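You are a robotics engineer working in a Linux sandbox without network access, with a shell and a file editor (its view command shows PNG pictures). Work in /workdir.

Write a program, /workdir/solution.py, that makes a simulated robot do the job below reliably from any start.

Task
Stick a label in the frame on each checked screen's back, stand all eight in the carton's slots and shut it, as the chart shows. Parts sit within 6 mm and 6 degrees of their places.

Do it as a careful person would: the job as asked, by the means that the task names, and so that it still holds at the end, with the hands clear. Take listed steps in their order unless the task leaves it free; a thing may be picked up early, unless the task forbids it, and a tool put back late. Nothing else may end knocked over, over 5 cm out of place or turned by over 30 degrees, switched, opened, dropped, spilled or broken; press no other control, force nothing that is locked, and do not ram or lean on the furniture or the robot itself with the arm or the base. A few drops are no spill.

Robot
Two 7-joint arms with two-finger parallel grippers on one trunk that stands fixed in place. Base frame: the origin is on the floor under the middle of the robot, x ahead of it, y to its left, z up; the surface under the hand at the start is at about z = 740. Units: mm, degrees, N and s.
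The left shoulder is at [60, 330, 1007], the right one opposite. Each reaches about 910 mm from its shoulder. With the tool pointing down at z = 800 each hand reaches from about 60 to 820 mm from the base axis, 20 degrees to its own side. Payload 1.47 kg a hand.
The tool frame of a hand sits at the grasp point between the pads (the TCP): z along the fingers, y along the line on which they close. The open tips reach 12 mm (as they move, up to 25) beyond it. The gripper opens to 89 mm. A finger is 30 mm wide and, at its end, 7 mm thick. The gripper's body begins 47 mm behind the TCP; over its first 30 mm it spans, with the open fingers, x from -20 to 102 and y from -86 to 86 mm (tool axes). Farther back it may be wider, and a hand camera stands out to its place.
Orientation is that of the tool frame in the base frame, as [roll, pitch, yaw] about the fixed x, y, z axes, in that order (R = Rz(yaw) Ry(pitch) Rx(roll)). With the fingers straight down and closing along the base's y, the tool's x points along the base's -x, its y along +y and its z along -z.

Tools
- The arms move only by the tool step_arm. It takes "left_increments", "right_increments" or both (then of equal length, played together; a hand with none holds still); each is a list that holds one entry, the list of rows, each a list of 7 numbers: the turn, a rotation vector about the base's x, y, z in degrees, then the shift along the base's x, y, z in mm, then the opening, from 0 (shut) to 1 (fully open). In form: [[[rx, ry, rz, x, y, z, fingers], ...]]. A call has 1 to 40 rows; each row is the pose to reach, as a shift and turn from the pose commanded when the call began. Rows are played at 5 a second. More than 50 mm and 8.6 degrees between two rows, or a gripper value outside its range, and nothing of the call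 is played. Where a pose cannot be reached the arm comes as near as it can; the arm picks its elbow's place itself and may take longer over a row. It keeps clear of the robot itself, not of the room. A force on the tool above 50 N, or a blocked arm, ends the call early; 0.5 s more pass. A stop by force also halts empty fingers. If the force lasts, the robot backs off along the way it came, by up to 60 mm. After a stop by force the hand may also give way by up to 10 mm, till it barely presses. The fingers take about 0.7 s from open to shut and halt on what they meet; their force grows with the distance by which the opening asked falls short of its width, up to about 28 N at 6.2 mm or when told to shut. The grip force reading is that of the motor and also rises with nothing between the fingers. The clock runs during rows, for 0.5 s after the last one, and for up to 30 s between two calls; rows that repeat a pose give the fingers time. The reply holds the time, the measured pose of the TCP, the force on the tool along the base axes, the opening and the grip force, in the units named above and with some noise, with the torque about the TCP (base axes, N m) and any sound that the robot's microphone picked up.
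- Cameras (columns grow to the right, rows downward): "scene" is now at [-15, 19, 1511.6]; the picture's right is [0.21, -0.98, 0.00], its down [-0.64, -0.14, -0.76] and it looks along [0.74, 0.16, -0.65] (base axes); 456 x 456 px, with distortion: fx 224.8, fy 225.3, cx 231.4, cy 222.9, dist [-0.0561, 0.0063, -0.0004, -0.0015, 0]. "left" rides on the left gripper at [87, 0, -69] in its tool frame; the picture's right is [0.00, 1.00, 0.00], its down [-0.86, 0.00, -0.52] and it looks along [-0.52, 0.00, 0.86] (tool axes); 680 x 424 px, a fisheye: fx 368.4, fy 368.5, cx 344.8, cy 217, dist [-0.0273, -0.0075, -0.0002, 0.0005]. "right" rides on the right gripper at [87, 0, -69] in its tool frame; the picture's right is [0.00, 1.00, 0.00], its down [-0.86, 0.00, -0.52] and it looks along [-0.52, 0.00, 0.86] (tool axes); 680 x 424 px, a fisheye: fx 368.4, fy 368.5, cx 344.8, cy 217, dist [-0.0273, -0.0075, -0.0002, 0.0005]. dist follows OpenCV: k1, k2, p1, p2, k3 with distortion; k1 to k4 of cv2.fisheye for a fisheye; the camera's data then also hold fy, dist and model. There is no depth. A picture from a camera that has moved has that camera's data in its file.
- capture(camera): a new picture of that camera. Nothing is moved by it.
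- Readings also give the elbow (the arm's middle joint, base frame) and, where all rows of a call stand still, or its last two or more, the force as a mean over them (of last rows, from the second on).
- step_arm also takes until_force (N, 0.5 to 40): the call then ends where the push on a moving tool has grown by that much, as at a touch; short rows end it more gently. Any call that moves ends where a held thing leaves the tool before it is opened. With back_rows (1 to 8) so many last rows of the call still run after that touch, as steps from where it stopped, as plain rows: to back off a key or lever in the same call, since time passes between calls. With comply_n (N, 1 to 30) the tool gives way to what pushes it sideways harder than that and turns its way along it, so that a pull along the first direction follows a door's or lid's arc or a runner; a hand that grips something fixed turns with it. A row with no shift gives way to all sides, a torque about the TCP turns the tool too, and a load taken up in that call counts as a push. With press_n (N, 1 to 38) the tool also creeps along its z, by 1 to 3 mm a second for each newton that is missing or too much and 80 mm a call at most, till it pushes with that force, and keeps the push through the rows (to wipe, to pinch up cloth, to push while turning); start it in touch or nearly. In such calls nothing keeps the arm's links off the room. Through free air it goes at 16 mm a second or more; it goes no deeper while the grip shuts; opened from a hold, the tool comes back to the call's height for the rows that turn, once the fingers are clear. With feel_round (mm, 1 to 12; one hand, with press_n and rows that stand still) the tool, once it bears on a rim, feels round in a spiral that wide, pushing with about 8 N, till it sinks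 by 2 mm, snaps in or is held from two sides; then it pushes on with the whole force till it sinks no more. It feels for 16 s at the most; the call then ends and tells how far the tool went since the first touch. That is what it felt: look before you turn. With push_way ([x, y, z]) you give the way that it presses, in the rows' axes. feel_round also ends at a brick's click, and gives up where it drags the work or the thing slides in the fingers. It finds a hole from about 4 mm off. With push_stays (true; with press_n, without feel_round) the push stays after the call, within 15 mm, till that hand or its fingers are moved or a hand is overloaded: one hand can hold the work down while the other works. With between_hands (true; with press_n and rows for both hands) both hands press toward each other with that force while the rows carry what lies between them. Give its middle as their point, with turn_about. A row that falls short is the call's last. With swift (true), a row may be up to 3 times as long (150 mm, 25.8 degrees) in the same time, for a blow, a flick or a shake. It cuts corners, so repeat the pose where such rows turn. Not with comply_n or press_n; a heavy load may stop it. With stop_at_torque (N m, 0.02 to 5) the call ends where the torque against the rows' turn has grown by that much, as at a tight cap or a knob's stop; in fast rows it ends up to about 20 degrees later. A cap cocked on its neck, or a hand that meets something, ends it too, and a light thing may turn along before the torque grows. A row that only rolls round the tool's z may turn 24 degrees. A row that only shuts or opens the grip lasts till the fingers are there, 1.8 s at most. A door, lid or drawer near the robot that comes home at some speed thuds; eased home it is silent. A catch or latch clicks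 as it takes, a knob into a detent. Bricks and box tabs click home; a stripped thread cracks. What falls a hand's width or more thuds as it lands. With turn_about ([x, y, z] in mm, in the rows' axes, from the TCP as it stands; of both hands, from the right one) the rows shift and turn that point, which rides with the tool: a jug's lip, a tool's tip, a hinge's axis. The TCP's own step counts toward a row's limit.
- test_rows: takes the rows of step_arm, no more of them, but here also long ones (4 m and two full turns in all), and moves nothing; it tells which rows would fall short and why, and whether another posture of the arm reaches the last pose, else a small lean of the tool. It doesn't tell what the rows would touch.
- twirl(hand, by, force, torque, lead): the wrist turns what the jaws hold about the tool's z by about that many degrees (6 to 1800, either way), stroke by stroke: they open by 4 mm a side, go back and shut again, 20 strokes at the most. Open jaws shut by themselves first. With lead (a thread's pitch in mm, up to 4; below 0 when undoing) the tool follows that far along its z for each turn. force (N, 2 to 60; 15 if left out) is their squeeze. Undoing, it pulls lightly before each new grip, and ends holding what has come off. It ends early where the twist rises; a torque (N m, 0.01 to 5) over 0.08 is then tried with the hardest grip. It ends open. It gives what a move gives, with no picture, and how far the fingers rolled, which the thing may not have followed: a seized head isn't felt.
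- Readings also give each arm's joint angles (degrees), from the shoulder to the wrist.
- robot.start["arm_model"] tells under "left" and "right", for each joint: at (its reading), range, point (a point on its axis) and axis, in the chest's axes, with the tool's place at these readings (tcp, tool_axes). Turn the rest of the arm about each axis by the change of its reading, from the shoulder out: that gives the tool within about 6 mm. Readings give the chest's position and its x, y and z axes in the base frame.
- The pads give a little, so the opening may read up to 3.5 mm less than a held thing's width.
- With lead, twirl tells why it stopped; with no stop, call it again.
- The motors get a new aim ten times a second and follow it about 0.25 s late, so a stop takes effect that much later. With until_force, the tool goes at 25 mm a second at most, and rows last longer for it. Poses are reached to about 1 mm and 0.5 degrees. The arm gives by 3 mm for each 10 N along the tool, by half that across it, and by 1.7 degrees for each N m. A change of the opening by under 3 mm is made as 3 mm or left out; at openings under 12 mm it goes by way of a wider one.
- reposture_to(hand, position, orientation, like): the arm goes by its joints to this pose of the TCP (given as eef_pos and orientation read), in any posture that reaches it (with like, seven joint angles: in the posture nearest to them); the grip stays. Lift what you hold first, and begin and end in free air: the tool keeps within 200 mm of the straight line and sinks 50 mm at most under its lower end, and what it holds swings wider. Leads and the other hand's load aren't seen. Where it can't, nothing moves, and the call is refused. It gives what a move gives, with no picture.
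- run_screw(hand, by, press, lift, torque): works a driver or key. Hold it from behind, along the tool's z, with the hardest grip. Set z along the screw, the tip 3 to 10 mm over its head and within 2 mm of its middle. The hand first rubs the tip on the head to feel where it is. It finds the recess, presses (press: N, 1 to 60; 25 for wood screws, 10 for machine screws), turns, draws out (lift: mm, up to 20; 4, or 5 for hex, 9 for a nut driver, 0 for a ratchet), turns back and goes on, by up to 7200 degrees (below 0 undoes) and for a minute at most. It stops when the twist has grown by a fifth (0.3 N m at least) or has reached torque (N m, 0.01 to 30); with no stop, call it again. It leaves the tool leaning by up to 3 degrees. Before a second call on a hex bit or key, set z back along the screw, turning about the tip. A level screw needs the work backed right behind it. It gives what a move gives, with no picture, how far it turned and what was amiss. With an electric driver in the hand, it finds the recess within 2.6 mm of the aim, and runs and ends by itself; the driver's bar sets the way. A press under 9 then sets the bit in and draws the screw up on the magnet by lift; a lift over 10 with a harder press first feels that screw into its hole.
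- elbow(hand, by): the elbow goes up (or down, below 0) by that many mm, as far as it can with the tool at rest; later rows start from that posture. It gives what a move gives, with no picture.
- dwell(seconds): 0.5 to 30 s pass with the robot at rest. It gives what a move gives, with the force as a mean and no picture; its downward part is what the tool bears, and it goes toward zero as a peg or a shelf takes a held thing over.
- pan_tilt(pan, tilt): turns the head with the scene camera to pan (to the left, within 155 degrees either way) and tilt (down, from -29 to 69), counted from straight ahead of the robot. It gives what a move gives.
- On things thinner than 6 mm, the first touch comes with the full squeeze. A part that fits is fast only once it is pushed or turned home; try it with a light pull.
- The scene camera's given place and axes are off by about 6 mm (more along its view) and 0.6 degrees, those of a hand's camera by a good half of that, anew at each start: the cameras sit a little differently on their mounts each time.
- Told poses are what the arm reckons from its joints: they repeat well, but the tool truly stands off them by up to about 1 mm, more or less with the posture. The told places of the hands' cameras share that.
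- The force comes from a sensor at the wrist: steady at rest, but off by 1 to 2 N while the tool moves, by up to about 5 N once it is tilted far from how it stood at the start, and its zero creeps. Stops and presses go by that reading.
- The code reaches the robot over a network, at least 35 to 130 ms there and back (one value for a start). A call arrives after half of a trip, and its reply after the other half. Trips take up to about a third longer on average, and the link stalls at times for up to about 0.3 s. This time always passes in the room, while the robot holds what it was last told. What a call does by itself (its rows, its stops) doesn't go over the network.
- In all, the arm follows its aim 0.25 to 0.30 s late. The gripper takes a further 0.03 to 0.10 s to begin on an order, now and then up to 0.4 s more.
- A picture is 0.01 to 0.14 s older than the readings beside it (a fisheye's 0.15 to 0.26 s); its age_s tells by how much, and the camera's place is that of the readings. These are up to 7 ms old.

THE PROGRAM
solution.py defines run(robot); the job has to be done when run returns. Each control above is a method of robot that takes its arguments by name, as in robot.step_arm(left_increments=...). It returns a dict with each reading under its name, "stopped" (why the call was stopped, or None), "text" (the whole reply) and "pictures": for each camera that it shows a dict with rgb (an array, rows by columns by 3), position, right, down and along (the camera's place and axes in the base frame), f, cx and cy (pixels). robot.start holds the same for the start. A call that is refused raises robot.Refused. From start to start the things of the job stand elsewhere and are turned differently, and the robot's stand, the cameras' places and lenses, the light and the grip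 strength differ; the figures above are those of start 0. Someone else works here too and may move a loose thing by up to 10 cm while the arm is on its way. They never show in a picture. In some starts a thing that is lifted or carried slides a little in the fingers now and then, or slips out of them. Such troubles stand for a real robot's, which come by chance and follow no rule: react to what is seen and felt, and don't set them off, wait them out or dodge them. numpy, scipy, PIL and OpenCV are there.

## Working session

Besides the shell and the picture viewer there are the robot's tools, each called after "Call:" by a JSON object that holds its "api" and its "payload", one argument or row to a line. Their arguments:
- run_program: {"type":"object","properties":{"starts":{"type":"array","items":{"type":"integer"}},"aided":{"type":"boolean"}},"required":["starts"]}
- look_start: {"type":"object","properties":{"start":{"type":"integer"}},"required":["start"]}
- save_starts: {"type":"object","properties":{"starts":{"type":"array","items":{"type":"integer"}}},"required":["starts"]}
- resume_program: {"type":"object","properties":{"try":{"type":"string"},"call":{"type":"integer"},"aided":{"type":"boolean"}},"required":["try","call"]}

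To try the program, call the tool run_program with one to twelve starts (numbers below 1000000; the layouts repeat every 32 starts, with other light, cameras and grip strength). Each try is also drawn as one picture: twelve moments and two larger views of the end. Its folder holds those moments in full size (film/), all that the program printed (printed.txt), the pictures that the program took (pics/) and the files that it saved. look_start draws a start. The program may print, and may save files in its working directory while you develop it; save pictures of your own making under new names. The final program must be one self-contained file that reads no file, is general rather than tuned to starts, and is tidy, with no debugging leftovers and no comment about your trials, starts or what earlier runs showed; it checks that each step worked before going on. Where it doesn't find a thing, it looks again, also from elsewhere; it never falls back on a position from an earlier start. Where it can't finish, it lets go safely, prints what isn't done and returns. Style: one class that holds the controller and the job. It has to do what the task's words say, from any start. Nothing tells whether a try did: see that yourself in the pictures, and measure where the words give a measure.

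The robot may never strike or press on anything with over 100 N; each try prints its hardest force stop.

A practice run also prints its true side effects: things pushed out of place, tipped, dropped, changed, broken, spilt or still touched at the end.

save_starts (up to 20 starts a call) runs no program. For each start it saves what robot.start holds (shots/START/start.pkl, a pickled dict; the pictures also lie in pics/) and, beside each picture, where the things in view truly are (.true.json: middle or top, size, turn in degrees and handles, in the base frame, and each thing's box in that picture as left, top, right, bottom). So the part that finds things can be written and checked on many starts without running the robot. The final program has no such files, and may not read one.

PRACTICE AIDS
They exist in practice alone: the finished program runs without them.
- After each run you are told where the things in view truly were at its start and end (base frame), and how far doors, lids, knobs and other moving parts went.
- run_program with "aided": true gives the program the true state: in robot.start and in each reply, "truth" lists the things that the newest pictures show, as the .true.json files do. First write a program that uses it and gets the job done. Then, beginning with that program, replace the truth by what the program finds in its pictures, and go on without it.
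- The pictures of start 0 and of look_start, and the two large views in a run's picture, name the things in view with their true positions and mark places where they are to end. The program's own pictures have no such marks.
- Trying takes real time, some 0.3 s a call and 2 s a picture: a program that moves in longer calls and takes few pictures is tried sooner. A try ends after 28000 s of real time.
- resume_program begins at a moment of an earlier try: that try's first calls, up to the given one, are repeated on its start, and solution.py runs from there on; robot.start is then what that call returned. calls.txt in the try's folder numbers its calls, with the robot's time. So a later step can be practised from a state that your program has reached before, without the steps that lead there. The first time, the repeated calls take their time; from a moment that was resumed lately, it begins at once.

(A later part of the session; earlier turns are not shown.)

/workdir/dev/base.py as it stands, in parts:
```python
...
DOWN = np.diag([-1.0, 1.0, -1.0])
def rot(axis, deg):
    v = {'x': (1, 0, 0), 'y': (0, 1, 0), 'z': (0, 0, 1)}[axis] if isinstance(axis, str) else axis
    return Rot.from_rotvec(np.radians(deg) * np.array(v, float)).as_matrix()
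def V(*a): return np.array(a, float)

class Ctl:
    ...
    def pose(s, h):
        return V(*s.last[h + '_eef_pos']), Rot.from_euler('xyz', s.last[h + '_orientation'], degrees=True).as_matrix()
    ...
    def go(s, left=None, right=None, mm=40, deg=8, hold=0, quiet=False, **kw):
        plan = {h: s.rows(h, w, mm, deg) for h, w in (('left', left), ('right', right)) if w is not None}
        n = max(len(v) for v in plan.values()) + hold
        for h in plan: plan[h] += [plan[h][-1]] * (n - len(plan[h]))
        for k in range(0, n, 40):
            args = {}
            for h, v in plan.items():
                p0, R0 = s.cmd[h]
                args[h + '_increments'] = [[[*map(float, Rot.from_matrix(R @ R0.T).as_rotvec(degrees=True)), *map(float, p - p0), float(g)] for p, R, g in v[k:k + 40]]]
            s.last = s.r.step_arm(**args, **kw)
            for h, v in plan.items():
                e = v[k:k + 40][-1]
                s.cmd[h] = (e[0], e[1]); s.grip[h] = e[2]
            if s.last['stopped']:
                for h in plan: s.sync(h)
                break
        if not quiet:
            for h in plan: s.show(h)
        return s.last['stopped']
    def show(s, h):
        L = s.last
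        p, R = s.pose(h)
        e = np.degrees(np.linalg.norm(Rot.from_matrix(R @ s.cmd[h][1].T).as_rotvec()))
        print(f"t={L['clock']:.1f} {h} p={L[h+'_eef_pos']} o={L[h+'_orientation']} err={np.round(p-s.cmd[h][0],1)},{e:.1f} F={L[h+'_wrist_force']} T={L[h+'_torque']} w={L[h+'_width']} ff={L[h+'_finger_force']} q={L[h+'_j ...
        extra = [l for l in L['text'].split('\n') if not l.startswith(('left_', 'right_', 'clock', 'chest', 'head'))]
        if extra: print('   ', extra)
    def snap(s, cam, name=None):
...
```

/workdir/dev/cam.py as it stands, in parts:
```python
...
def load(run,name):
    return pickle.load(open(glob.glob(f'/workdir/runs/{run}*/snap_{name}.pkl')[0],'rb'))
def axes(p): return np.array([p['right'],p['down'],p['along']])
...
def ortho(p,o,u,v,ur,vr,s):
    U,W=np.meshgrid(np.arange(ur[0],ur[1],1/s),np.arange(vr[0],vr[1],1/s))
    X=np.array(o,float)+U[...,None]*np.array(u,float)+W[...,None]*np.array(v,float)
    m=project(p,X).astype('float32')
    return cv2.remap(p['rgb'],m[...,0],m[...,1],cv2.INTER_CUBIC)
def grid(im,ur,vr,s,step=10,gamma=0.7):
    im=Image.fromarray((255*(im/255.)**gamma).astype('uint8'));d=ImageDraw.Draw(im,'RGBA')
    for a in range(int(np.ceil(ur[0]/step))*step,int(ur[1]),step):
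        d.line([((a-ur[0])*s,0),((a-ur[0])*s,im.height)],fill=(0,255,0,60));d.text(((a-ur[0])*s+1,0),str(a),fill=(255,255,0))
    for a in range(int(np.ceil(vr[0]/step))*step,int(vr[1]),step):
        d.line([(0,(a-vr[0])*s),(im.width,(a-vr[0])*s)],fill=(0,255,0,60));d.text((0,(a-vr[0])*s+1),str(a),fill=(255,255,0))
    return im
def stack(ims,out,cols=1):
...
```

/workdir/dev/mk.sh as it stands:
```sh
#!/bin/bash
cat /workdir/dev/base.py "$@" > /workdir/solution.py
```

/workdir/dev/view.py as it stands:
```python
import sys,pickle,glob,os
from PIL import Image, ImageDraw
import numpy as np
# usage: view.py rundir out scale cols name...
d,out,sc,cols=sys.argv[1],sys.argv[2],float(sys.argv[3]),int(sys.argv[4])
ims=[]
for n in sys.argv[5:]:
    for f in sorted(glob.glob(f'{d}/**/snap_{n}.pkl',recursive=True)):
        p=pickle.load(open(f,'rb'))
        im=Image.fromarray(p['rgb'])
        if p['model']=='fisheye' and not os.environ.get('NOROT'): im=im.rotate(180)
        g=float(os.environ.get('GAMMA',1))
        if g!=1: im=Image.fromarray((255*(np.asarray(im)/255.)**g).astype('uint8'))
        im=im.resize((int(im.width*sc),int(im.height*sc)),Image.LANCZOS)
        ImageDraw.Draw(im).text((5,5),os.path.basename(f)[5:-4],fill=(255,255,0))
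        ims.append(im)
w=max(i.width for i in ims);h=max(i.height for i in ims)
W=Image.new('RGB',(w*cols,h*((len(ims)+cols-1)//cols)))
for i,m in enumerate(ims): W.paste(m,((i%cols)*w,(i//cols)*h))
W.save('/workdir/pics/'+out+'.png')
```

View /workdir/pics/a.png

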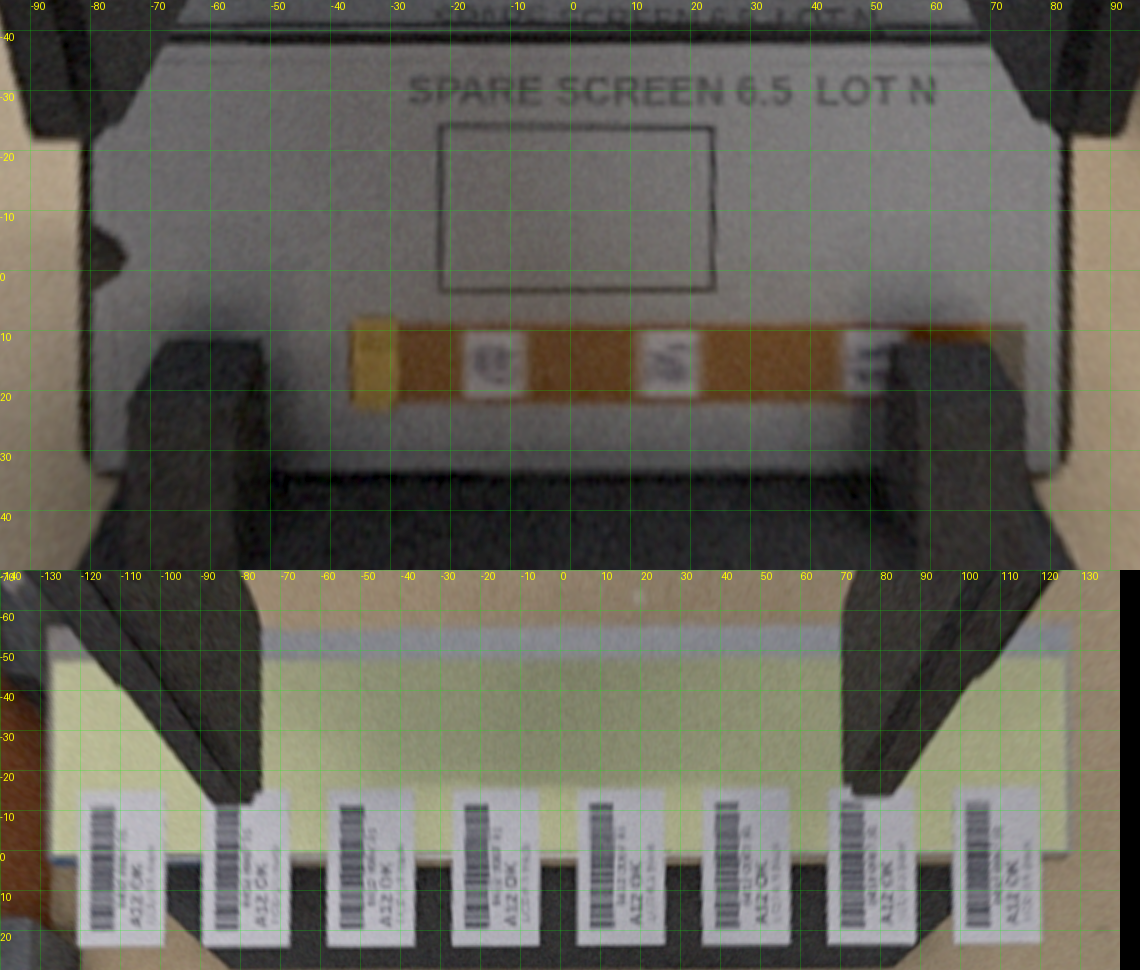

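```bash
cd /workdir/dev; cat > kin.py <<'EOF'
import numpy as np, pickle
from scipy.spatial.transform import Rotation as Rot
M=pickle.load(open('/workdir/shots/0/start.pkl','rb'))['arm_model']
C=np.array([0,0,1007.])
def rod(a,t):
    K=np.array([[0,-a[2],a[1]],[a[2],0,-a[0]],[-a[1],a[0],0]]);return np.eye(3)+np.sin(t)*K+(1-np.cos(t))*K@K
def fk(h,q):
    m=M[h];R=np.eye(3);t=np.zeros(3);P=[];A=[]
    for i in range(7):
        a=np.array(m['axis'][i]);a/=np.linalg.norm(a);p=np.array(m['point'][i])
        P.append(R@p+t+C);A.append(R@a)
        Q=rod(a,np.radians(q[i]-m['at'][i]));t=t+R@(p-Q@p);R=R@Q
    return R@np.array(m['tcp'])+t+C,R@np.array(m['tool_axes']).T,np.array(P),np.array(A)
def ik(h,p,R,q,it=80,center=0.0):
    q=np.array(q,float);rg=np.array(M[h]['range'])
    for _ in range(it):
        x,Q,P,A=fk(h,q)
        e=np.r_[p-x,200*Rot.from_matrix(R@Q.T).as_rotvec()]
        if np.linalg.norm(e)<.05: break
        J=np.r_[np.cross(A,x-P).T,200*A.T]
        dq=J.T@np.linalg.solve(J@J.T+25*np.eye(6),e)
        dq*=min(1,.3/np.abs(dq).max())
        q=np.clip(q+np.degrees(dq),rg[:,0],rg[:,1])
    return q,np.linalg.norm(e)
if __name__=='__main__':
    np.set_printoptions(precision=1,suppress=True)
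    for h in M:
        x,R,P,A=fk(h,np.zeros(7));print(h,x,R,P,A,sep='\n')
    print(fk('right',[11.4, 4.0, 17.4, 146.4, -125.1, 27.9, -33.1])[:3])
EOF
python3 kin.py
cat > e2.py <<'EOF'

def frame(z, x):
    z = V(*z) / np.linalg.norm(z); x = V(*x) - z * (V(*x) @ z); x /= np.linalg.norm(x)
    return np.c_[x, np.cross(z, x), z]
def run(robot):
    c = Ctl(robot)
    # right hand closing along x, left camera looks at it from the left
    RR = rot('z', -90) @ DOWN
    RL = rot('x', -50) @ rot('z', -90) @ DOWN
    c.go(right=[((440, -50, 1000), DOWN, 0), ((440, 20, 950), rot('z', 90) @ DOWN)], left=[((440, 250, 1020), rot('z', -90) @ DOWN), ((440, 170, 1020), RL)], hold=2)
    c.snap('left', 'g0'); c.snap('right', 'r0')
    for g in (0.1, 0.2, 0.5):
        c.go(right=[(None, None, g)], hold=3)
        c.snap('left', f'g{int(g*100)}'); c.snap('right', f'r{int(g*100)}')
    c.go(left=[((440, 400, 1020), RL)], right=[(None, None, 0)], hold=2)
    c.go(right=[((460, 150, 900), None), ((460, 150, 825), None)], hold=2)
    c.go(right=[((460, 150, 790), None)], mm=2, until_force=3)
    c.go(right=[(None, None)], hold=3)
    c.go(right=[((460, 150, 825), None, 0.2)], hold=2)
    c.go(right=[((460, 150, 790), None)], mm=2, until_force=3)
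    c.go(right=[(None, None)], hold=3)
    c.go(right=[((460, 150, 825), None, 0)], hold=2)
    c.go(right=[((460, 50, 825), None, 0), ((460, 50, 775), None, 0)], hold=2)
    c.go(right=[((460, 50, 740), None)], mm=2, until_force=3)
    c.go(right=[(None, None)], hold=3)
    c.go(right=[((460, 50, 900), None)])
EOF
sed -i "s/if not l.startswith(('left_', 'right_', 'clock', 'chest', 'head'))/if not l.startswith(('left', 'right', 'clock', 'chest', 'head'))/" base.py
./mk.sh e2.py
```

```text
left
[ -41.   329.9 1889.5]
[[-1. -0.  0.]
 [ 0. -1. -0.]
 [ 0. -0.  1.]]
[[  60.   330.  1007. ]
 [  60.   330.  1007. ]
 [  60.   329.9 1300. ]
 [ 112.5  329.9 1300. ]
 [  35.   329.9 1642.6]
 [  35.   329.9 1642.6]
 [ -41.   329.9 1739.7]]
[[ 0.  0. -1.]
 [ 0.  1.  0.]
 [ 0.  0. -1.]
 [ 0.  1.  0.]
 [-0.  0. -1.]
 [ 0.  1.  0.]
 [-0.  0. -1.]]
right
[ -41.  -330.  1889.2]
[[-1. -0.  0.]
 [ 0. -1. -0.]
 [ 0.  0.  1.]]
[[  60.  -330.  1007. ]
 [  60.  -330.  1007. ]
 [  59.9 -330.  1300. ]
 [ 112.5 -330.  1300. ]
 [  35.1 -330.  1642.5]
 [  35.1 -330.  1642.5]
 [ -40.9 -330.  1739.4]]
[[ 0.  0.  1.]
 [-0.  1.  0.]
 [ 0.  0.  1.]
 [-0.  1.  0.]
 [ 0. -0.  1.]
 [-0.  1.  0.]
 [ 0. -0.  1.]]
(array([ 479.7, -140.4,  829.9]), array([[-0.6, -0. ,  0.8],
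       [-0. ,  1. , -0. ],
       [-0.8, -0. , -0.6]]), array([[  60. , -330. , 1007. ],
       [  60. , -330. , 1007. ],
       [  80. , -326. , 1299.3],
       [ 125.9, -300.6, 1295.8],
       [ 331.3, -181.7, 1037.1],
       [ 331.3, -181.7, 1037.1],
       [ 364.8, -140.3,  926. ]]))
```

Call:
{"api": "run_program", "payload": {
  "starts": [0]
}}

```text
start 0: the program ran to its end; ended at 32 s after 24 calls; force stops 0; side effects: none; picture: runs/004_start0/film.png
truly, at the start (base frame, mm): checked screen middle [455.0, 430.0, 783.0], turned 0.0 degrees; stock label middle [537.0, -28.0, 815.0], turned -90.0 degrees; checked screen middle [485.0, 430.0, 783.0], turned 0.0 degrees; stock label middle [537.0, -60.0, 815.0], turned -90.0 degrees; checked screen middle [515.0, 430.0, 783.0], turned 0.0 degrees; stock label middle [537.0, -92.0, 815.0], turned -90.0 degrees; checked screen middle [545.0, 430.0, 783.0], turned 0.0 degrees; stock label middle [537.0, -124.0, 815.0], turned -90.0 degrees; checked screen middle [575.0, 430.0, 783.0], turned 0.0 degrees; stock label middle [537.0, -156.0, 815.0], turned -90.0 degrees; checked screen middle [605.0, 430.0, 783.0], turned 0.0 degrees; stock label middle [537.0, -188.0, 815.0], turned -90.0 degrees; checked screen middle [635.0, 430.0, 783.0], turned 0.0 degrees; stock label middle [537.0, -220.0, 815.0], turned -90.0 degrees; checked screen middle [665.0, 430.0, 783.0], turned 0.0 degrees; stock label middle [537.0, -252.0, 815.0], turned -90.0 degrees
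truly, at the end (base frame, mm): checked screen middle [455.0, 430.0, 783.0], turned 0.0 degrees; stock label middle [537.0, -28.0, 815.0], turned -90.0 degrees; checked screen middle [485.0, 430.0, 783.0], turned 0.0 degrees; stock label middle [537.0, -60.0, 815.0], turned -90.0 degrees; checked screen middle [515.0, 430.0, 783.0], turned 0.0 degrees; stock label middle [537.0, -92.0, 815.0], turned -90.0 degrees; checked screen middle [545.0, 430.0, 783.0], turned 0.0 degrees; stock label middle [537.0, -124.0, 815.0], turned -90.0 degrees; checked screen middle [575.0, 430.0, 783.0], turned 0.0 degrees; stock label middle [537.0, -156.0, 815.0], turned -90.0 degrees; checked screen middle [605.0, 430.0, 783.0], turned 0.0 degrees; stock label middle [537.0, -188.0, 815.0], turned -90.0 degrees; checked screen middle [635.0, 430.0, 783.0], turned 0.0 degrees; stock label middle [537.0, -220.0, 815.0], turned -90.0 degrees; checked screen middle [665.0, 430.0, 783.0], turned 0.0 degrees; stock label middle [537.0, -252.0, 815.0], turned -90.0 degrees
by as much as was asked; the commanded pose now lies on the row's line, as far along as the tool got"]
t=18.8 right p=[460.0, 121.1, 812.7] o=[-179.8, 0.0, -127.6] err=[0. 0. 0.],0.0 F=[0.0, 0.0, 0.3] T=[0.0, 0.01, 0.0] w=0.0 ff=19.8 q=[8.2, 50.3, 54.0, 91.2, -44.9, 62.3, -158.1] stop=None
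t=20.0 right p=[459.6, 149.6, 824.9] o=[180.0, 0.1, -127.5] err=[-0.4 -0.4 -0.1],0.2 F=[0.0, -0.1, 0.0] T=[0.02, 0.0, 0.0] w=18.0 ff=0.0 q=[13.2, 52.5, 53.3, 84.1, -44.2, 65.9, -158.3] stop=None
t=22.2 right p=[459.8, 149.9, 813.5] o=[180.0, 0.0, -127.5] err=[0. 0. 0.],0.0 F=[0.1, -0.1, 0.5] T=[0.0, 0.03, 0.01] w=18.0 ff=0.0 q=[13.6, 53.4, 52.6, 84.3, -44.8, 64.8, -158.1] stop=stopped in row 8 (right hand): the force on the tool changed by as much as was asked; the commanded pose now lies on the row's line, as far along as the tool got
    ["stopped in row 8 (right hand): the force on the tool changed by as much as was asked; the commanded pose now lies on the row's line, as far along as the tool got"]
t=23.7 right p=[459.9, 149.9, 813.5] o=[180.0, 0.1, -127.5] err=[0.1 0.  0. ],0.1 F=[-0.1, 0.0, 0.1] T=[-0.01, 0.0, 0.0] w=18.0 ff=0.0 q=[13.6, 53.3, 52.6, 84.3, -44.9, 64.7, -158.0] stop=None
t=24.9 right p=[460.5, 149.8, 825.1] o=[180.0, 0.1, -127.5] err=[ 0.5 -0.2  0.1],0.1 F=[0.0, 0.2, 0.0] T=[-0.03, 0.0, -0.01] w=0.0 ff=22.9 q=[13.4, 52.5, 53.1, 83.9, -44.1, 65.9, -158.5] stop=None
t=27.0 right p=[460.1, 49.6, 775.0] o=[180.0, 0.1, -127.5] err=[ 0.1 -0.4  0. ],0.1 F=[-0.1, 0.0, 0.1] T=[-0.01, -0.01, 0.0] w=0.0 ff=22.9 q=[-2.5, 46.2, 53.2, 106.1, -46.7, 52.5, -159.5] stop=None
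t=29.3 right p=[459.9, 49.8, 762.8] o=[180.0, 0.1, -127.5] err=[0. 0. 0.],0.0 F=[-0.1, 0.1, 0.4] T=[0.0, 0.01, -0.01] w=0.0 ff=22.8 q=[-1.7, 47.4, 52.0, 106.0, -47.8, 51.5, -158.8] stop=stopped in row 8 (right hand): the force on the tool changed by as much as was asked; the commanded pose now lies on the row's line, as far along as the tool got
    ["stopped in row 8 (right hand): the force on the tool changed by as much as was asked; the commanded pose now lies on the row's line, as far along as the tool got"]
t=30.7 right p=[459.9, 49.6, 762.8] o=[180.0, 0.1, -127.5] err=[ 0.  -0.2  0. ],0.0 F=[-0.1, 0.0, 0.3] T=[-0.01, 0.0, 0.0] w=0.0 ff=22.4 q=[-1.7, 47.3, 52.0, 106.0, -47.8, 51.4, -158.8] stop=None
t=32.3 right p=[460.1, 50.4, 900.0] o=[179.9, 0.2, -127.5] err=[0.1 0.4 0. ],0.1 F=[-0.2, 0.2, 0.3] T=[-0.04, -0.03, 0.0] w=0.0 ff=22.1 q=[-8.7, 35.5, 63.8, 101.8, -35.0, 65.2, -166.0] stop=None
```

```bash
cd /workdir; head -22 runs/004_start0/printed.txt | cut -c1-330; GAMMA=0.7 python3 dev/view.py runs/004_start0 a 1 2 g0 r0 g20 r20
```

```text
t=3.7 left p=[437.4, 267.6, 1022.4] o=[180.0, -0.1, 105.3] err=[-2.6 97.6  2.4],52.2 F=[0.1, 0.2, 0.0] T=[-0.03, 0.02, 0.0] w=88.7 ff=0.2 q=[149.7, -109.7, -26.0, 115.9, -80.7, 155.4, -175.5] stop=None
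t=3.7 right p=[440.2, -9.0, 971.2] o=[-179.9, 0.3, -127.5] err=[  0.2 -29.   21.2],37.5 F=[0.0, 0.4, 0.1] T=[-0.05, 0.0, 0.0] w=0.0 ff=22.3 q=[-31.7, 21.7, 80.8, 109.4, -23.2, 68.3, -175.3] stop=None
t=5.6 right p=[439.8, -9.2, 970.7] o=[-180.0, 0.2, -127.6] err=[ -0.2 -29.2  20.7],37.6 F=[0.1, 0.1, 0.1] T=[-0.02, 0.02, 0.0] w=10.1 ff=0.1 q=[-31.6, 21.6, 80.6, 109.5, -23.0, 68.3, -175.2] stop=None
t=7.5 right p=[439.8, -9.2, 970.7] o=[-180.0, 0.2, -127.6] err=[ -0.2 -29.2  20.7],37.6 F=[0.2, 0.1, 0.0] T=[-0.02, 0.04, 0.0] w=18.0 ff=0.1 q=[-31.6, 21.6, 80.6, 109.5, -23.0, 68.3, -175.2] stop=None
t=9.6 right p=[439.8, -9.2, 970.7] o=[-180.0, 0.2, -127.6] err=[ -0.2 -29.2  20.7],37.6 F=[0.1, 0.1, 0.1] T=[-0.01, 0.02, 0.0] w=44.8 ff=0.1 q=[-31.6, 21.6, 80.6, 109.5, -23.0, 68.3, -175.2] stop=None
t=10.7 left p=[437.2, 268.7, 1022.3] o=[179.9, -0.1, 105.3] err=[  -2.8 -131.3    2.3],52.3 F=[0.0, 0.0, -0.3] T=[0.0, 0.0, 0.0] w=88.7 ff=0.1 q=[149.5, -109.6, -26.1, 116.0, -80.7, 155.3, -175.5] stop=None
t=10.7 right p=[439.8, -9.2, 970.7] o=[-180.0, 0.2, -127.6] err=[ -0.2 -29.2  20.7],37.6 F=[0.1, 0.1, 0.0] T=[-0.01, 0.02, 0.0] w=0.0 ff=19.8 q=[-31.6, 21.6, 80.6, 109.5, -23.0, 68.3, -175.2] stop=None
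t=12.9 right p=[460.3, 121.0, 845.3] o=[-179.8, 0.0, -127.6] err=[  0.3 -29.   20.3],37.6 F=[0.0, 0.1, 0.0] T=[-0.02, 0.01, 0.0] w=0.0 ff=19.9 q=[7.3, 47.9, 56.2, 90.0, -42.8, 65.7, -159.3] stop=None
t=17.3 right p=[460.0, 121.1, 812.7] o=[-179.8, 0.0, -127.6] err=[0. 0. 0.],0.0 F=[-0.1, 0.1, 0.6] T=[0.01, 0.01, 0.0] w=0.0 ff=19.8 q=[8.2, 50.4, 54.0, 91.1, -44.9, 62.4, -158.2] stop=stopped in row 18 (right hand): the force on the tool changed by as much as was asked; the commanded pose now lies on the row's line, as far alon
    ["stopped in row 18 (right hand): the force on the tool changed by as much as was asked; the commanded pose now lies on the row's line, as far along as the tool got"]
t=18.8 right p=[460.0, 121.1, 812.7] o=[-179.8, 0.0, -127.6] err=[0. 0. 0.],0.0 F=[0.0, 0.0, 0.3] T=[0.0, 0.01, 0.0] w=0.0 ff=19.8 q=[8.2, 50.3, 54.0, 91.2, -44.9, 62.3, -158.1] stop=None
t=20.0 right p=[459.6, 149.6, 824.9] o=[180.0, 0.1, -127.5] err=[-0.4 -0.4 -0.1],0.2 F=[0.0, -0.1, 0.0] T=[0.02, 0.0, 0.0] w=18.0 ff=0.0 q=[13.2, 52.5, 53.3, 84.1, -44.2, 65.9, -158.3] stop=None
t=22.2 right p=[459.8, 149.9, 813.5] o=[180.0, 0.0, -127.5] err=[0. 0. 0.],0.0 F=[0.1, -0.1, 0.5] T=[0.0, 0.03, 0.01] w=18.0 ff=0.0 q=[13.6, 53.4, 52.6, 84.3, -44.8, 64.8, -158.1] stop=stopped in row 8 (right hand): the force on the tool changed by as much as was asked; the commanded pose now lies on the row's line, as far along
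    ["stopped in row 8 (right hand): the force on the tool changed by as much as was asked; the commanded pose now lies on the row's line, as far along as the tool got"]
t=23.7 right p=[459.9, 149.9, 813.5] o=[180.0, 0.1, -127.5] err=[0.1 0.  0. ],0.1 F=[-0.1, 0.0, 0.1] T=[-0.01, 0.0, 0.0] w=18.0 ff=0.0 q=[13.6, 53.3, 52.6, 84.3, -44.9, 64.7, -158.0] stop=None
t=24.9 right p=[460.5, 149.8, 825.1] o=[180.0, 0.1, -127.5] err=[ 0.5 -0.2  0.1],0.1 F=[0.0, 0.2, 0.0] T=[-0.03, 0.0, -0.01] w=0.0 ff=22.9 q=[13.4, 52.5, 53.1, 83.9, -44.1, 65.9, -158.5] stop=None
t=27.0 right p=[460.1, 49.6, 775.0] o=[180.0, 0.1, -127.5] err=[ 0.1 -0.4  0. ],0.1 F=[-0.1, 0.0, 0.1] T=[-0.01, -0.01, 0.0] w=0.0 ff=22.9 q=[-2.5, 46.2, 53.2, 106.1, -46.7, 52.5, -159.5] stop=None
t=29.3 right p=[459.9, 49.8, 762.8] o=[180.0, 0.1, -127.5] err=[0. 0. 0.],0.0 F=[-0.1, 0.1, 0.4] T=[0.0, 0.01, -0.01] w=0.0 ff=22.8 q=[-1.7, 47.4, 52.0, 106.0, -47.8, 51.5, -158.8] stop=stopped in row 8 (right hand): the force on the tool changed by as much as was asked; the commanded pose now lies on the row's line, as far alon
    ["stopped in row 8 (right hand): the force on the tool changed by as much as was asked; the commanded pose now lies on the row's line, as far along as the tool got"]
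t=30.7 right p=[459.9, 49.6, 762.8] o=[180.0, 0.1, -127.5] err=[ 0.  -0.2  0. ],0.0 F=[-0.1, 0.0, 0.3] T=[-0.01, 0.0, 0.0] w=0.0 ff=22.4 q=[-1.7, 47.3, 52.0, 106.0, -47.8, 51.4, -158.8] stop=None
t=32.3 right p=[460.1, 50.4, 900.0] o=[179.9, 0.2, -127.5] err=[0.1 0.4 0. ],0.1 F=[-0.2, 0.2, 0.3] T=[-0.04, -0.03, 0.0] w=0.0 ff=22.1 q=[-8.7, 35.5, 63.8, 101.8, -35.0, 65.2, -166.0] stop=None
```

View /workdir/pics/a.png

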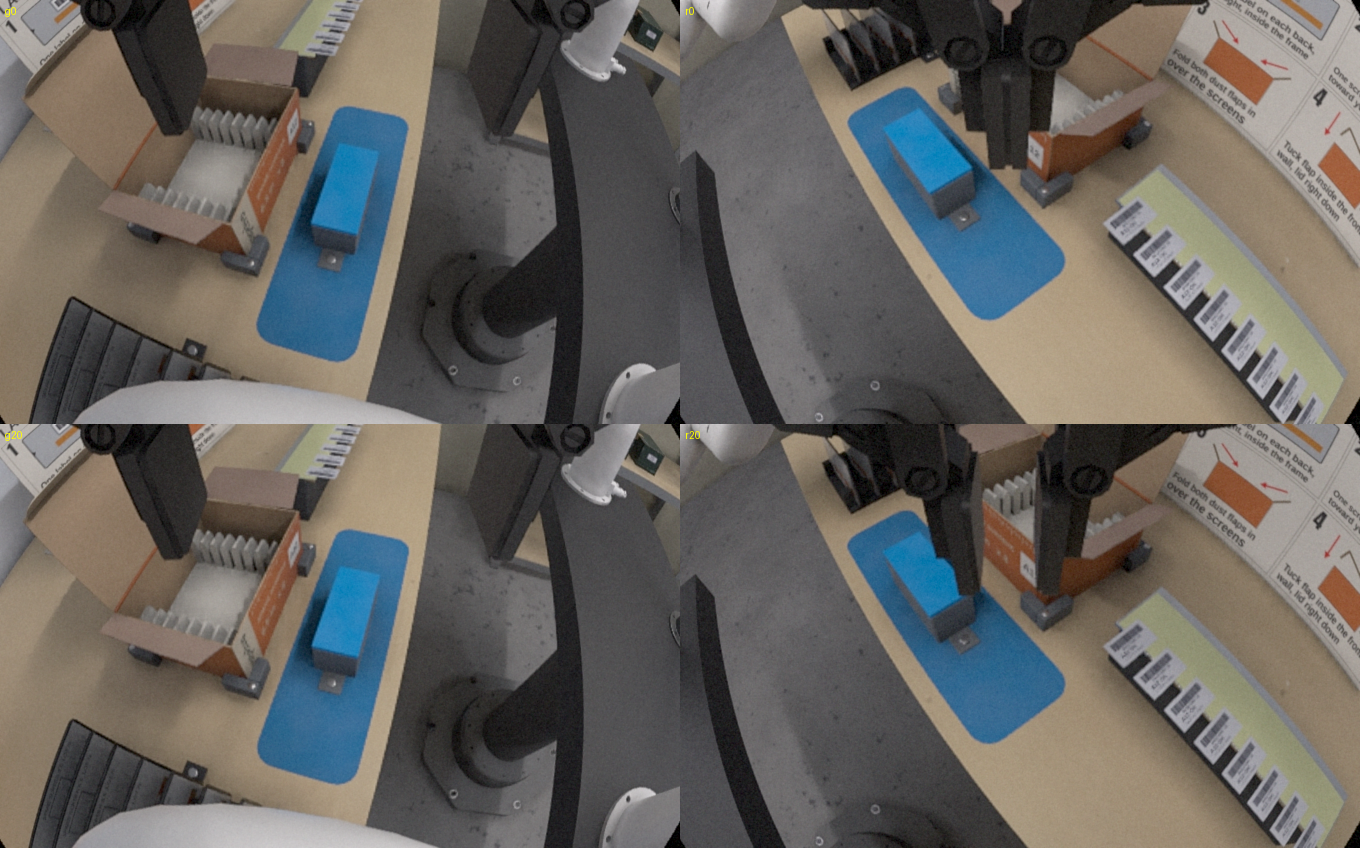

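```bash
cd /workdir/dev; python3 -c "
from cam import *
from scipy.spatial.transform import Rotation as Rot
ims=[]
for n in ['r0','r10','r20']:
    p=load('004',n); L=p['readings']; P=np.array(L['right_eef_pos']);R=Rot.from_euler('xyz',L['right_orientation'],degrees=True).as_matrix()
    print(R.T@(p['position']-P), axes(p)@R)
    ims.append(grid(ortho(p,P+R[:,0]*15,R[:,1],R[:,2],(-45,45),(-50,35),5),(-45,45),(-50,35),5,gamma=0.45))
stack(ims,'a',3)
"
```

```text
[ 87.83772706  -0.49156447 -69.66011821] [[ 7.19928931e-04  1.00001193e+00 -1.24911380e-03]
 [-8.57744900e-01  5.93992123e-06 -5.14016718e-01]
 [-5.14087166e-01  1.47995117e-03  8.57802224e-01]]
[ 87.53592109  -0.57856689 -70.00598389] [[ 2.32415771e-03  9.99991593e-01  4.91890172e-04]
 [-8.57043798e-01  2.29795174e-03 -5.15211498e-01]
 [-5.15222360e-01  8.63294401e-04  8.57103683e-01]]
[ 87.53592109  -0.57856689 -70.00598389] [[ 2.32415771e-03  9.99991593e-01  4.91890172e-04]
 [-8.57043798e-01  2.29795174e-03 -5.15211498e-01]
 [-5.15222360e-01  8.63294401e-04  8.57103683e-01]]
```

View /workdir/pics/a.png

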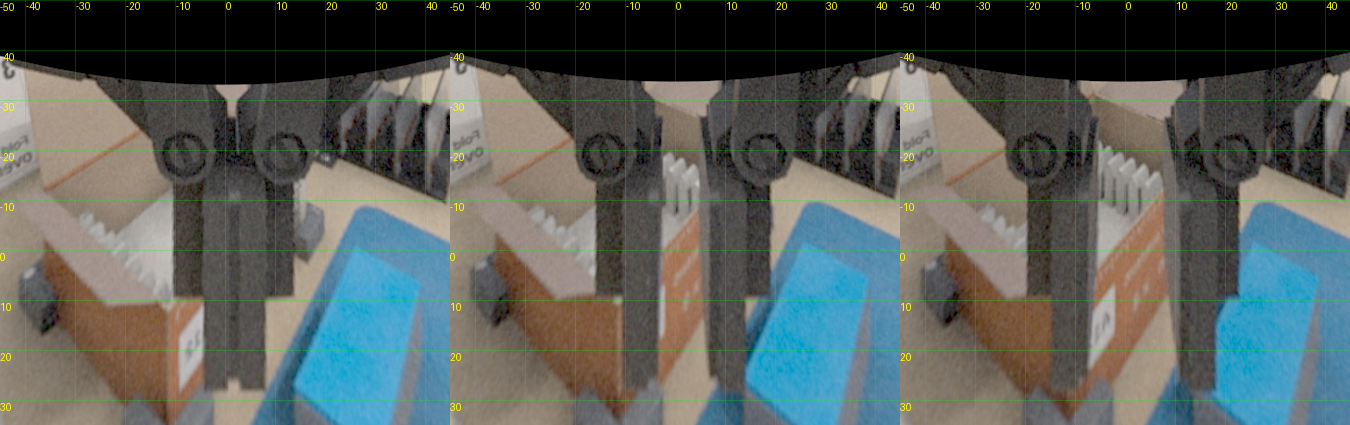

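```bash
cd /workdir/dev; python3 - <<'EOF'
s=open('base.py').read()
s=s.replace("""        if not quiet:
""","""            for h in plan:
                p, R = s.pose(h)
                if np.linalg.norm(p - s.cmd[h][0]) > 12 or np.linalg.norm(Rot.from_matrix(R @ s.cmd[h][1].T).as_rotvec()) > 0.08:
                    s.show(h); raise RuntimeError('fell short')
        if not quiet:
""")
s=s.replace("""        if extra: print('   ', extra)""","""        extra = [l for l in extra if l != L['stopped']]
        if extra: print('   ', extra)""")
s=s.replace("stop={L['stopped']}\")","{(L['stopped'] or '')[:60]}\")")
s+='''    def truth(s, name):
        T = s.r.capture(camera='scene').get('truth')
        T = T['things'] if isinstance(T, dict) else T
        return [(t['centre'], t['yaw'], t['tilt']) for t in T if name in t['name']]
def frame(z, x):
    z = V(*z) / np.linalg.norm(z); x = V(*x) - z * (V(*x) @ z); x /= np.linalg.norm(x)
    return np.c_[x, np.cross(z, x), z]
def sd(a): return np.sin(np.radians(a))
def cd(a): return np.cos(np.radians(a))
'''
open('base.py','w').write(s)
EOF
cat > e3.py <<'EOF'

def run(robot):
    c = Ctl(robot)
    a = 8
    R = frame((cd(a), 0, -sd(a)), (0, 1, 0))
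    tip = V(517 + 13, -28, 815.3)
    P = tip - 23 * R[:, 2]
    c.go(right=[((430, -90, 1000), rot('z', -90) @ DOWN, 0.18), (P + V(-35, 0, 90), R)], left=[((500, 300, 1050), DOWN)], hold=1)
    c.go(right=[(P + V(-35, 0, 0), R)], left=[((640, 60, 1000), DOWN), ((630, -28, 930), DOWN)], hold=2)
    c.snap('right'); c.snap('left')
    c.go(right=[(P, R)], mm=10, hold=2)
    c.snap('right')
    c.go(right=[(P, R, 0)], hold=3)
    c.snap('right'); c.snap('left')
    for d in [(0, 0, 5), (0, 0, 10), (0, 0, 20), (0, 0, 40)]:
        c.go(right=[(P + V(*d), R)], mm=3, hold=2)
        c.snap('right')
        if d[2] in (10, 40): c.snap('left')
    print(c.truth('label'))
EOF
./mk.sh e3.py
```

```text
(no output)
```

Call:
{"api": "run_program", "payload": {
  "starts": [0],
  "aided": true
}}

```text
start 0: the program ran to its end; ended at 22 s after 20 calls; force stops 0; side effects: lcd label is still touched; picture: runs/005_start0/film.png
truly, at the start (base frame, mm): checked screen middle [455.0, 430.0, 783.0], turned 0.0 degrees; stock label middle [537.0, -28.0, 815.0], turned -90.0 degrees; checked screen middle [485.0, 430.0, 783.0], turned 0.0 degrees; stock label middle [537.0, -60.0, 815.0], turned -90.0 degrees; checked screen middle [515.0, 430.0, 783.0], turned 0.0 degrees; stock label middle [537.0, -92.0, 815.0], turned -90.0 degrees; checked screen middle [545.0, 430.0, 783.0], turned 0.0 degrees; stock label middle [537.0, -124.0, 815.0], turned -90.0 degrees; checked screen middle [575.0, 430.0, 783.0], turned 0.0 degrees; stock label middle [537.0, -156.0, 815.0], turned -90.0 degrees; checked screen middle [605.0, 430.0, 783.0], turned 0.0 degrees; stock label middle [537.0, -188.0, 815.0], turned -90.0 degrees; checked screen middle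 [635.0, 430.0, 783.0], turned 0.0 degrees; stock label middle [537.0, -220.0, 815.0], turned -90.0 degrees; checked screen middle [665.0, 430.0, 783.0], turned 0.0 degrees; stock label middle [537.0, -252.0, 815.0], turned -90.0 degrees
truly, at the end (base frame, mm): stock label middle [537.0, -27.0, 855.0], turned -90.0 degrees; checked screen middle [485.0, 430.0, 783.0], turned 0.0 degrees; stock label middle [537.0, -60.0, 815.0], turned -90.0 degrees; checked screen middle [515.0, 430.0, 783.0], turned 0.0 degrees; stock label middle [537.0, -92.0, 815.0], turned -90.0 degrees; checked screen middle [545.0, 430.0, 783.0], turned 0.0 degrees; stock label middle [537.0, -124.0, 815.0], turned -90.0 degrees; stock label middle [537.0, -156.0, 815.0], turned -90.0 degrees; checked screen middle [605.0, 430.0, 783.0], turned 0.0 degrees; stock label middle [537.0, -188.0, 815.0], turned -90.0 degrees; checked screen middle [635.0, 430.0, 783.0], turned 0.0 degrees; stock label middle [537.0, -220.0, 815.0], turned -90.0 degrees; checked screen middle [665.0, 430.0, 783.0], turned 0.0 degrees; stock label middle [537.0, -252.0, 815.0], turned -90.0 degrees; slotted screen carton right dust flap middle [604.0, 46.0, 837.0], turned to 142.0 degrees (shut 0.0, open 150.0); slotted screen carton lid middle [700.0, 150.0, 887.0], turned to 112.0 degrees (shut 0.0, open 175.0)
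truly, parts that move: slotted screen carton right dust flap turns from 0 (shut) to 150 (open) degrees: 142 at the start, 142 to 142 on the way, 142 at the end; slotted screen carton lid turns from 0 (shut) to 175 (open) degrees: 112 at the start, 112 to 112 on the way, 112 at the end
t=5.4 left p=[499.9, 299.4, 1050.2] o=[180.0, 0.0, 179.9] err=[-0.1 -0.6  0.2],0.1 F=[-0.1, -0.5, 0.0] T=[0.07, -0.01, 0.0] w=88.7 ff=0.0 q=[88.3, -29.5, -68.2, 110.0, -27.5, 82.8, -153.3] 
t=5.4 right p=[471.9, -28.1, 908.4] o=[98.0, -0.1, 90.2] err=[-0.3 -0.1 -0.1],0.2 F=[-0.3, -0.1, 0.1] T=[0.0, 0.02, 0.02] w=16.4 ff=0.0 q=[27.5, 11.7, 29.7, 144.1, -119.3, 73.3, 64.7] 
t=10.1 left p=[629.8, -28.2, 929.8] o=[180.0, 0.0, 179.9] err=[-0.2 -0.2 -0.2],0.1 F=[0.0, -0.1, 0.0] T=[0.0, 0.0, 0.0] w=88.7 ff=0.2 q=[29.8, 45.7, 4.4, 56.7, -3.2, 77.7, -146.5] 
t=10.1 right p=[471.8, -28.0, 817.9] o=[98.0, 0.0, 90.1] err=[-0.4  0.  -0.6],0.1 F=[-0.2, -0.1, 0.1] T=[0.0, 0.02, 0.02] w=16.4 ff=0.1 q=[33.2, 30.2, 24.4, 140.1, -124.9, 84.9, 73.2] 
t=12.1 right p=[507.2, -27.7, 818.6] o=[98.0, 0.0, 90.2] err=[-0.   0.3  0.1],0.2 F=[-0.5, 0.0, 0.1] T=[0.0, 0.01, 0.01] w=16.4 ff=0.0 q=[31.0, 31.5, 21.8, 136.2, -129.1, 81.6, 71.8] 
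t=13.9 right p=[507.4, -27.8, 819.1] o=[97.7, 0.0, 90.1] err=[0.2 0.2 0.6],0.3 F=[-0.1, 0.0, 2.3] T=[0.0, -0.11, 0.01] w=0.4 ff=22.5 q=[31.1, 31.6, 21.8, 136.2, -129.1, 81.9, 71.9] 
t=15.6 right p=[507.2, -28.3, 823.0] o=[98.0, 0.0, 90.1] err=[-0.  -0.3 -0.5],0.1 F=[-0.1, -0.1, 0.0] T=[0.0, 0.01, 0.01] w=0.4 ff=23.3 q=[30.9, 30.6, 22.0, 136.5, -128.8, 81.1, 71.5] 
t=17.1 right p=[507.2, -28.0, 828.0] o=[98.0, 0.0, 90.1] err=[-0.   0.  -0.5],0.1 F=[-0.2, -0.3, 0.0] T=[0.01, 0.01, 0.04] w=0.4 ff=23.4 q=[30.7, 29.6, 22.1, 136.8, -128.5, 80.6, 71.1] 
t=19.2 right p=[507.0, -28.0, 838.4] o=[98.0, 0.0, 90.1] err=[-0.2  0.  -0.1],0.1 F=[-0.3, -0.2, 0.0] T=[0.0, 0.01, 0.03] w=0.4 ff=23.4 q=[30.4, 27.6, 22.4, 137.4, -127.9, 79.4, 70.3] 
t=21.8 right p=[507.6, -28.0, 858.4] o=[98.0, 0.0, 90.1] err=[ 0.4  0.  -0.1],0.1 F=[-0.2, 0.0, 0.0] T=[0.0, 0.01, 0.0] w=0.4 ff=23.1 q=[29.7, 23.9, 23.0, 138.2, -126.8, 77.0, 68.7] 
[([537.0, -27.0, 855.0], -90.0, 8), ([537.0, -60.0, 815.0], -90.0, 0), ([537.0, -92.0, 815.0], -90.0, 0), ([537.0, -124.0, 815.0], -90.0, 0), ([537.0, -156.0, 815.0], -90.0, 0), ([537.0, -188.0, 815.0], -90.0, 0), ([537.0, -220.0, 815.0], -90.0, 0), ([537.0, -252.0, 815.0], -90.0, 0)]
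```

```bash
cd /workdir; cat > dev/crop.py <<'EOF'
import sys,pickle,glob,os
from PIL import Image, ImageDraw
import numpy as np
# usage: crop.py run out scale cols x0,y0,x1,y1 name...   (box in the upright picture)
d,out,sc,cols=sys.argv[1],sys.argv[2],float(sys.argv[3]),int(sys.argv[4])
box=tuple(map(int,sys.argv[5].split(',')))
ims=[]
for n in sys.argv[6:]:
    for f in sorted(glob.glob(f'/workdir/runs/{d}*/snap_{n}.pkl')):
        p=pickle.load(open(f,'rb'))
        im=Image.fromarray(p['rgb'])
        if p['model']=='fisheye': im=im.rotate(180)
        im=im.crop(box)
        g=float(os.environ.get('GAMMA',0.65))
        im=Image.fromarray((255*(np.asarray(im)/255.)**g).astype('uint8'))
        im=im.resize((int(im.width*sc),int(im.height*sc)),Image.LANCZOS)
        ImageDraw.Draw(im).text((5,5),os.path.basename(f)[5:-4],fill=(255,255,0))
        ims.append(im)
w=max(i.width for i in ims);h=max(i.height for i in ims)
W=Image.new('RGB',(w*cols,h*((len(ims)+cols-1)//cols)))
for i,m in enumerate(ims): W.paste(m,((i%cols)*w,(i//cols)*h))
W.save('/workdir/pics/'+out+'.png')
EOF
python3 dev/crop.py 005 a 1.6 4 230,60,450,300 '*_right';  python3 dev/crop.py 005 b 1.6 4 230,160,450,424 '*_left'
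```

```text
(no output)
```

View /workdir/pics/a.png

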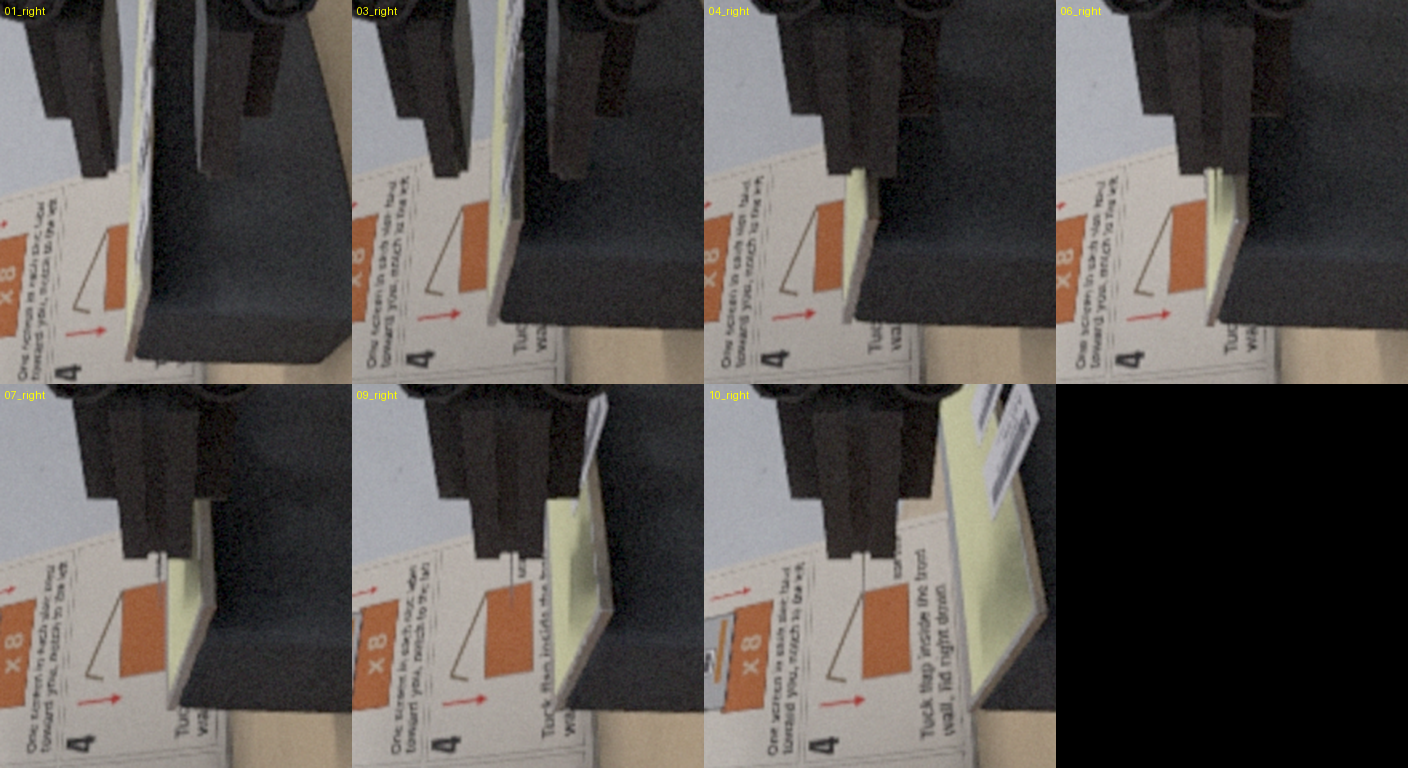

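View /workdir/pics/b.png

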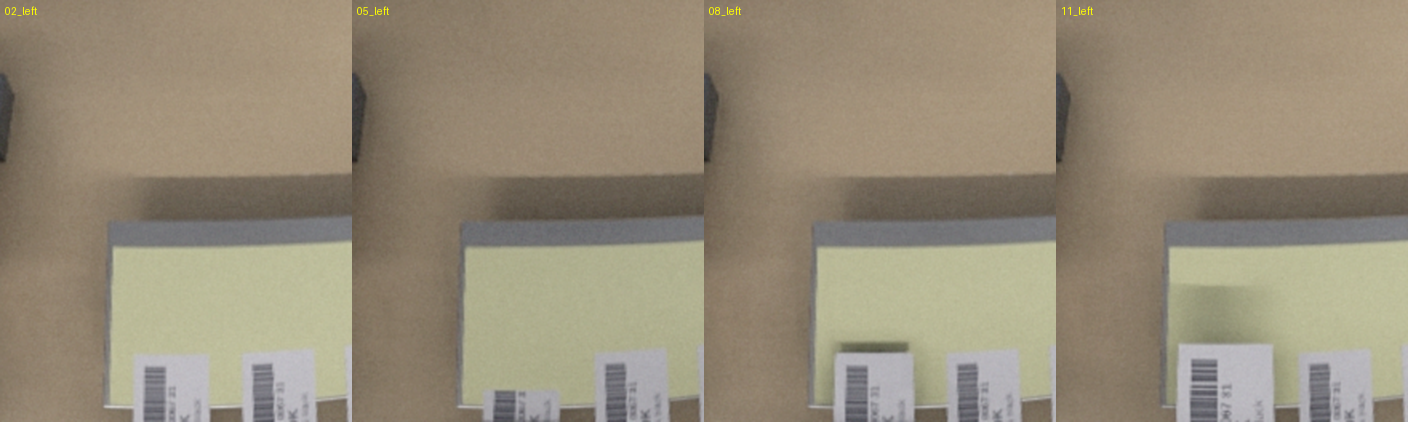

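```bash
cd /workdir/dev; cat > e4.py <<'EOF'

def run(robot):
    c = Ctl(robot)
    a = 0
    R = frame((cd(a), 0, -sd(a)), (0, 1, 0))
    tip = V(517 + 13, -28, 815.3)
    P = tip - 23 * R[:, 2]
    RL = rot('z', 90) @ DOWN
    c.go(right=[((430, -90, 1000), rot('z', -90) @ DOWN, 0.18), (P + V(-35, 0, 90), R)], left=[((455, 430, 900), RL, 0.18)], hold=1)
    c.go(right=[(P + V(-35, 0, 0), R)], left=[((455, 430, 860), RL)], hold=2)
    c.snap('left')
    c.go(right=[(P, R)], left=[((455, 430, 832), RL)], mm=10, hold=2)
    c.go(right=[(P, R, 0)], left=[(None, None, 0)], hold=3)
    c.snap('left')
    c.go(right=[(P + V(0, 0, 40), R)], left=[((455, 430, 900), RL)], mm=10, hold=2)
    c.snap('left')
    F = V(480, 50, 920)   # frame middle on the back
    RL2 = frame((0, -1, 0), (1, 0, 0))
    PL = F + V(0, 27.5 - 11.5 + 23, -1.5)
    b = 25
    R2 = frame((cd(b), 0, -sd(b)), (0, 1, 0))
    end = F + V(20, 0, 0)
    P2 = end - 50 * R2[:, 2]
    c.go(right=[(P + V(-100, -50, 150), R2)], left=[((455, 430, 980), RL), ((480, 330, 980), rot('z', 180) @ DOWN), (PL + V(0, 60, 0), RL2), (PL, RL2)], hold=2)
    c.go(right=[(P2 + V(0, 0, 30), R2)], hold=2)
    c.go(right=[(P2 + V(0, 0, 6), R2)], mm=10, hold=2)
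    c.snap('left'); c.snap('right')
    print(c.truth('label'), c.truth('screen'))
EOF
./mk.sh e4.py
```

```text
(no output)
```

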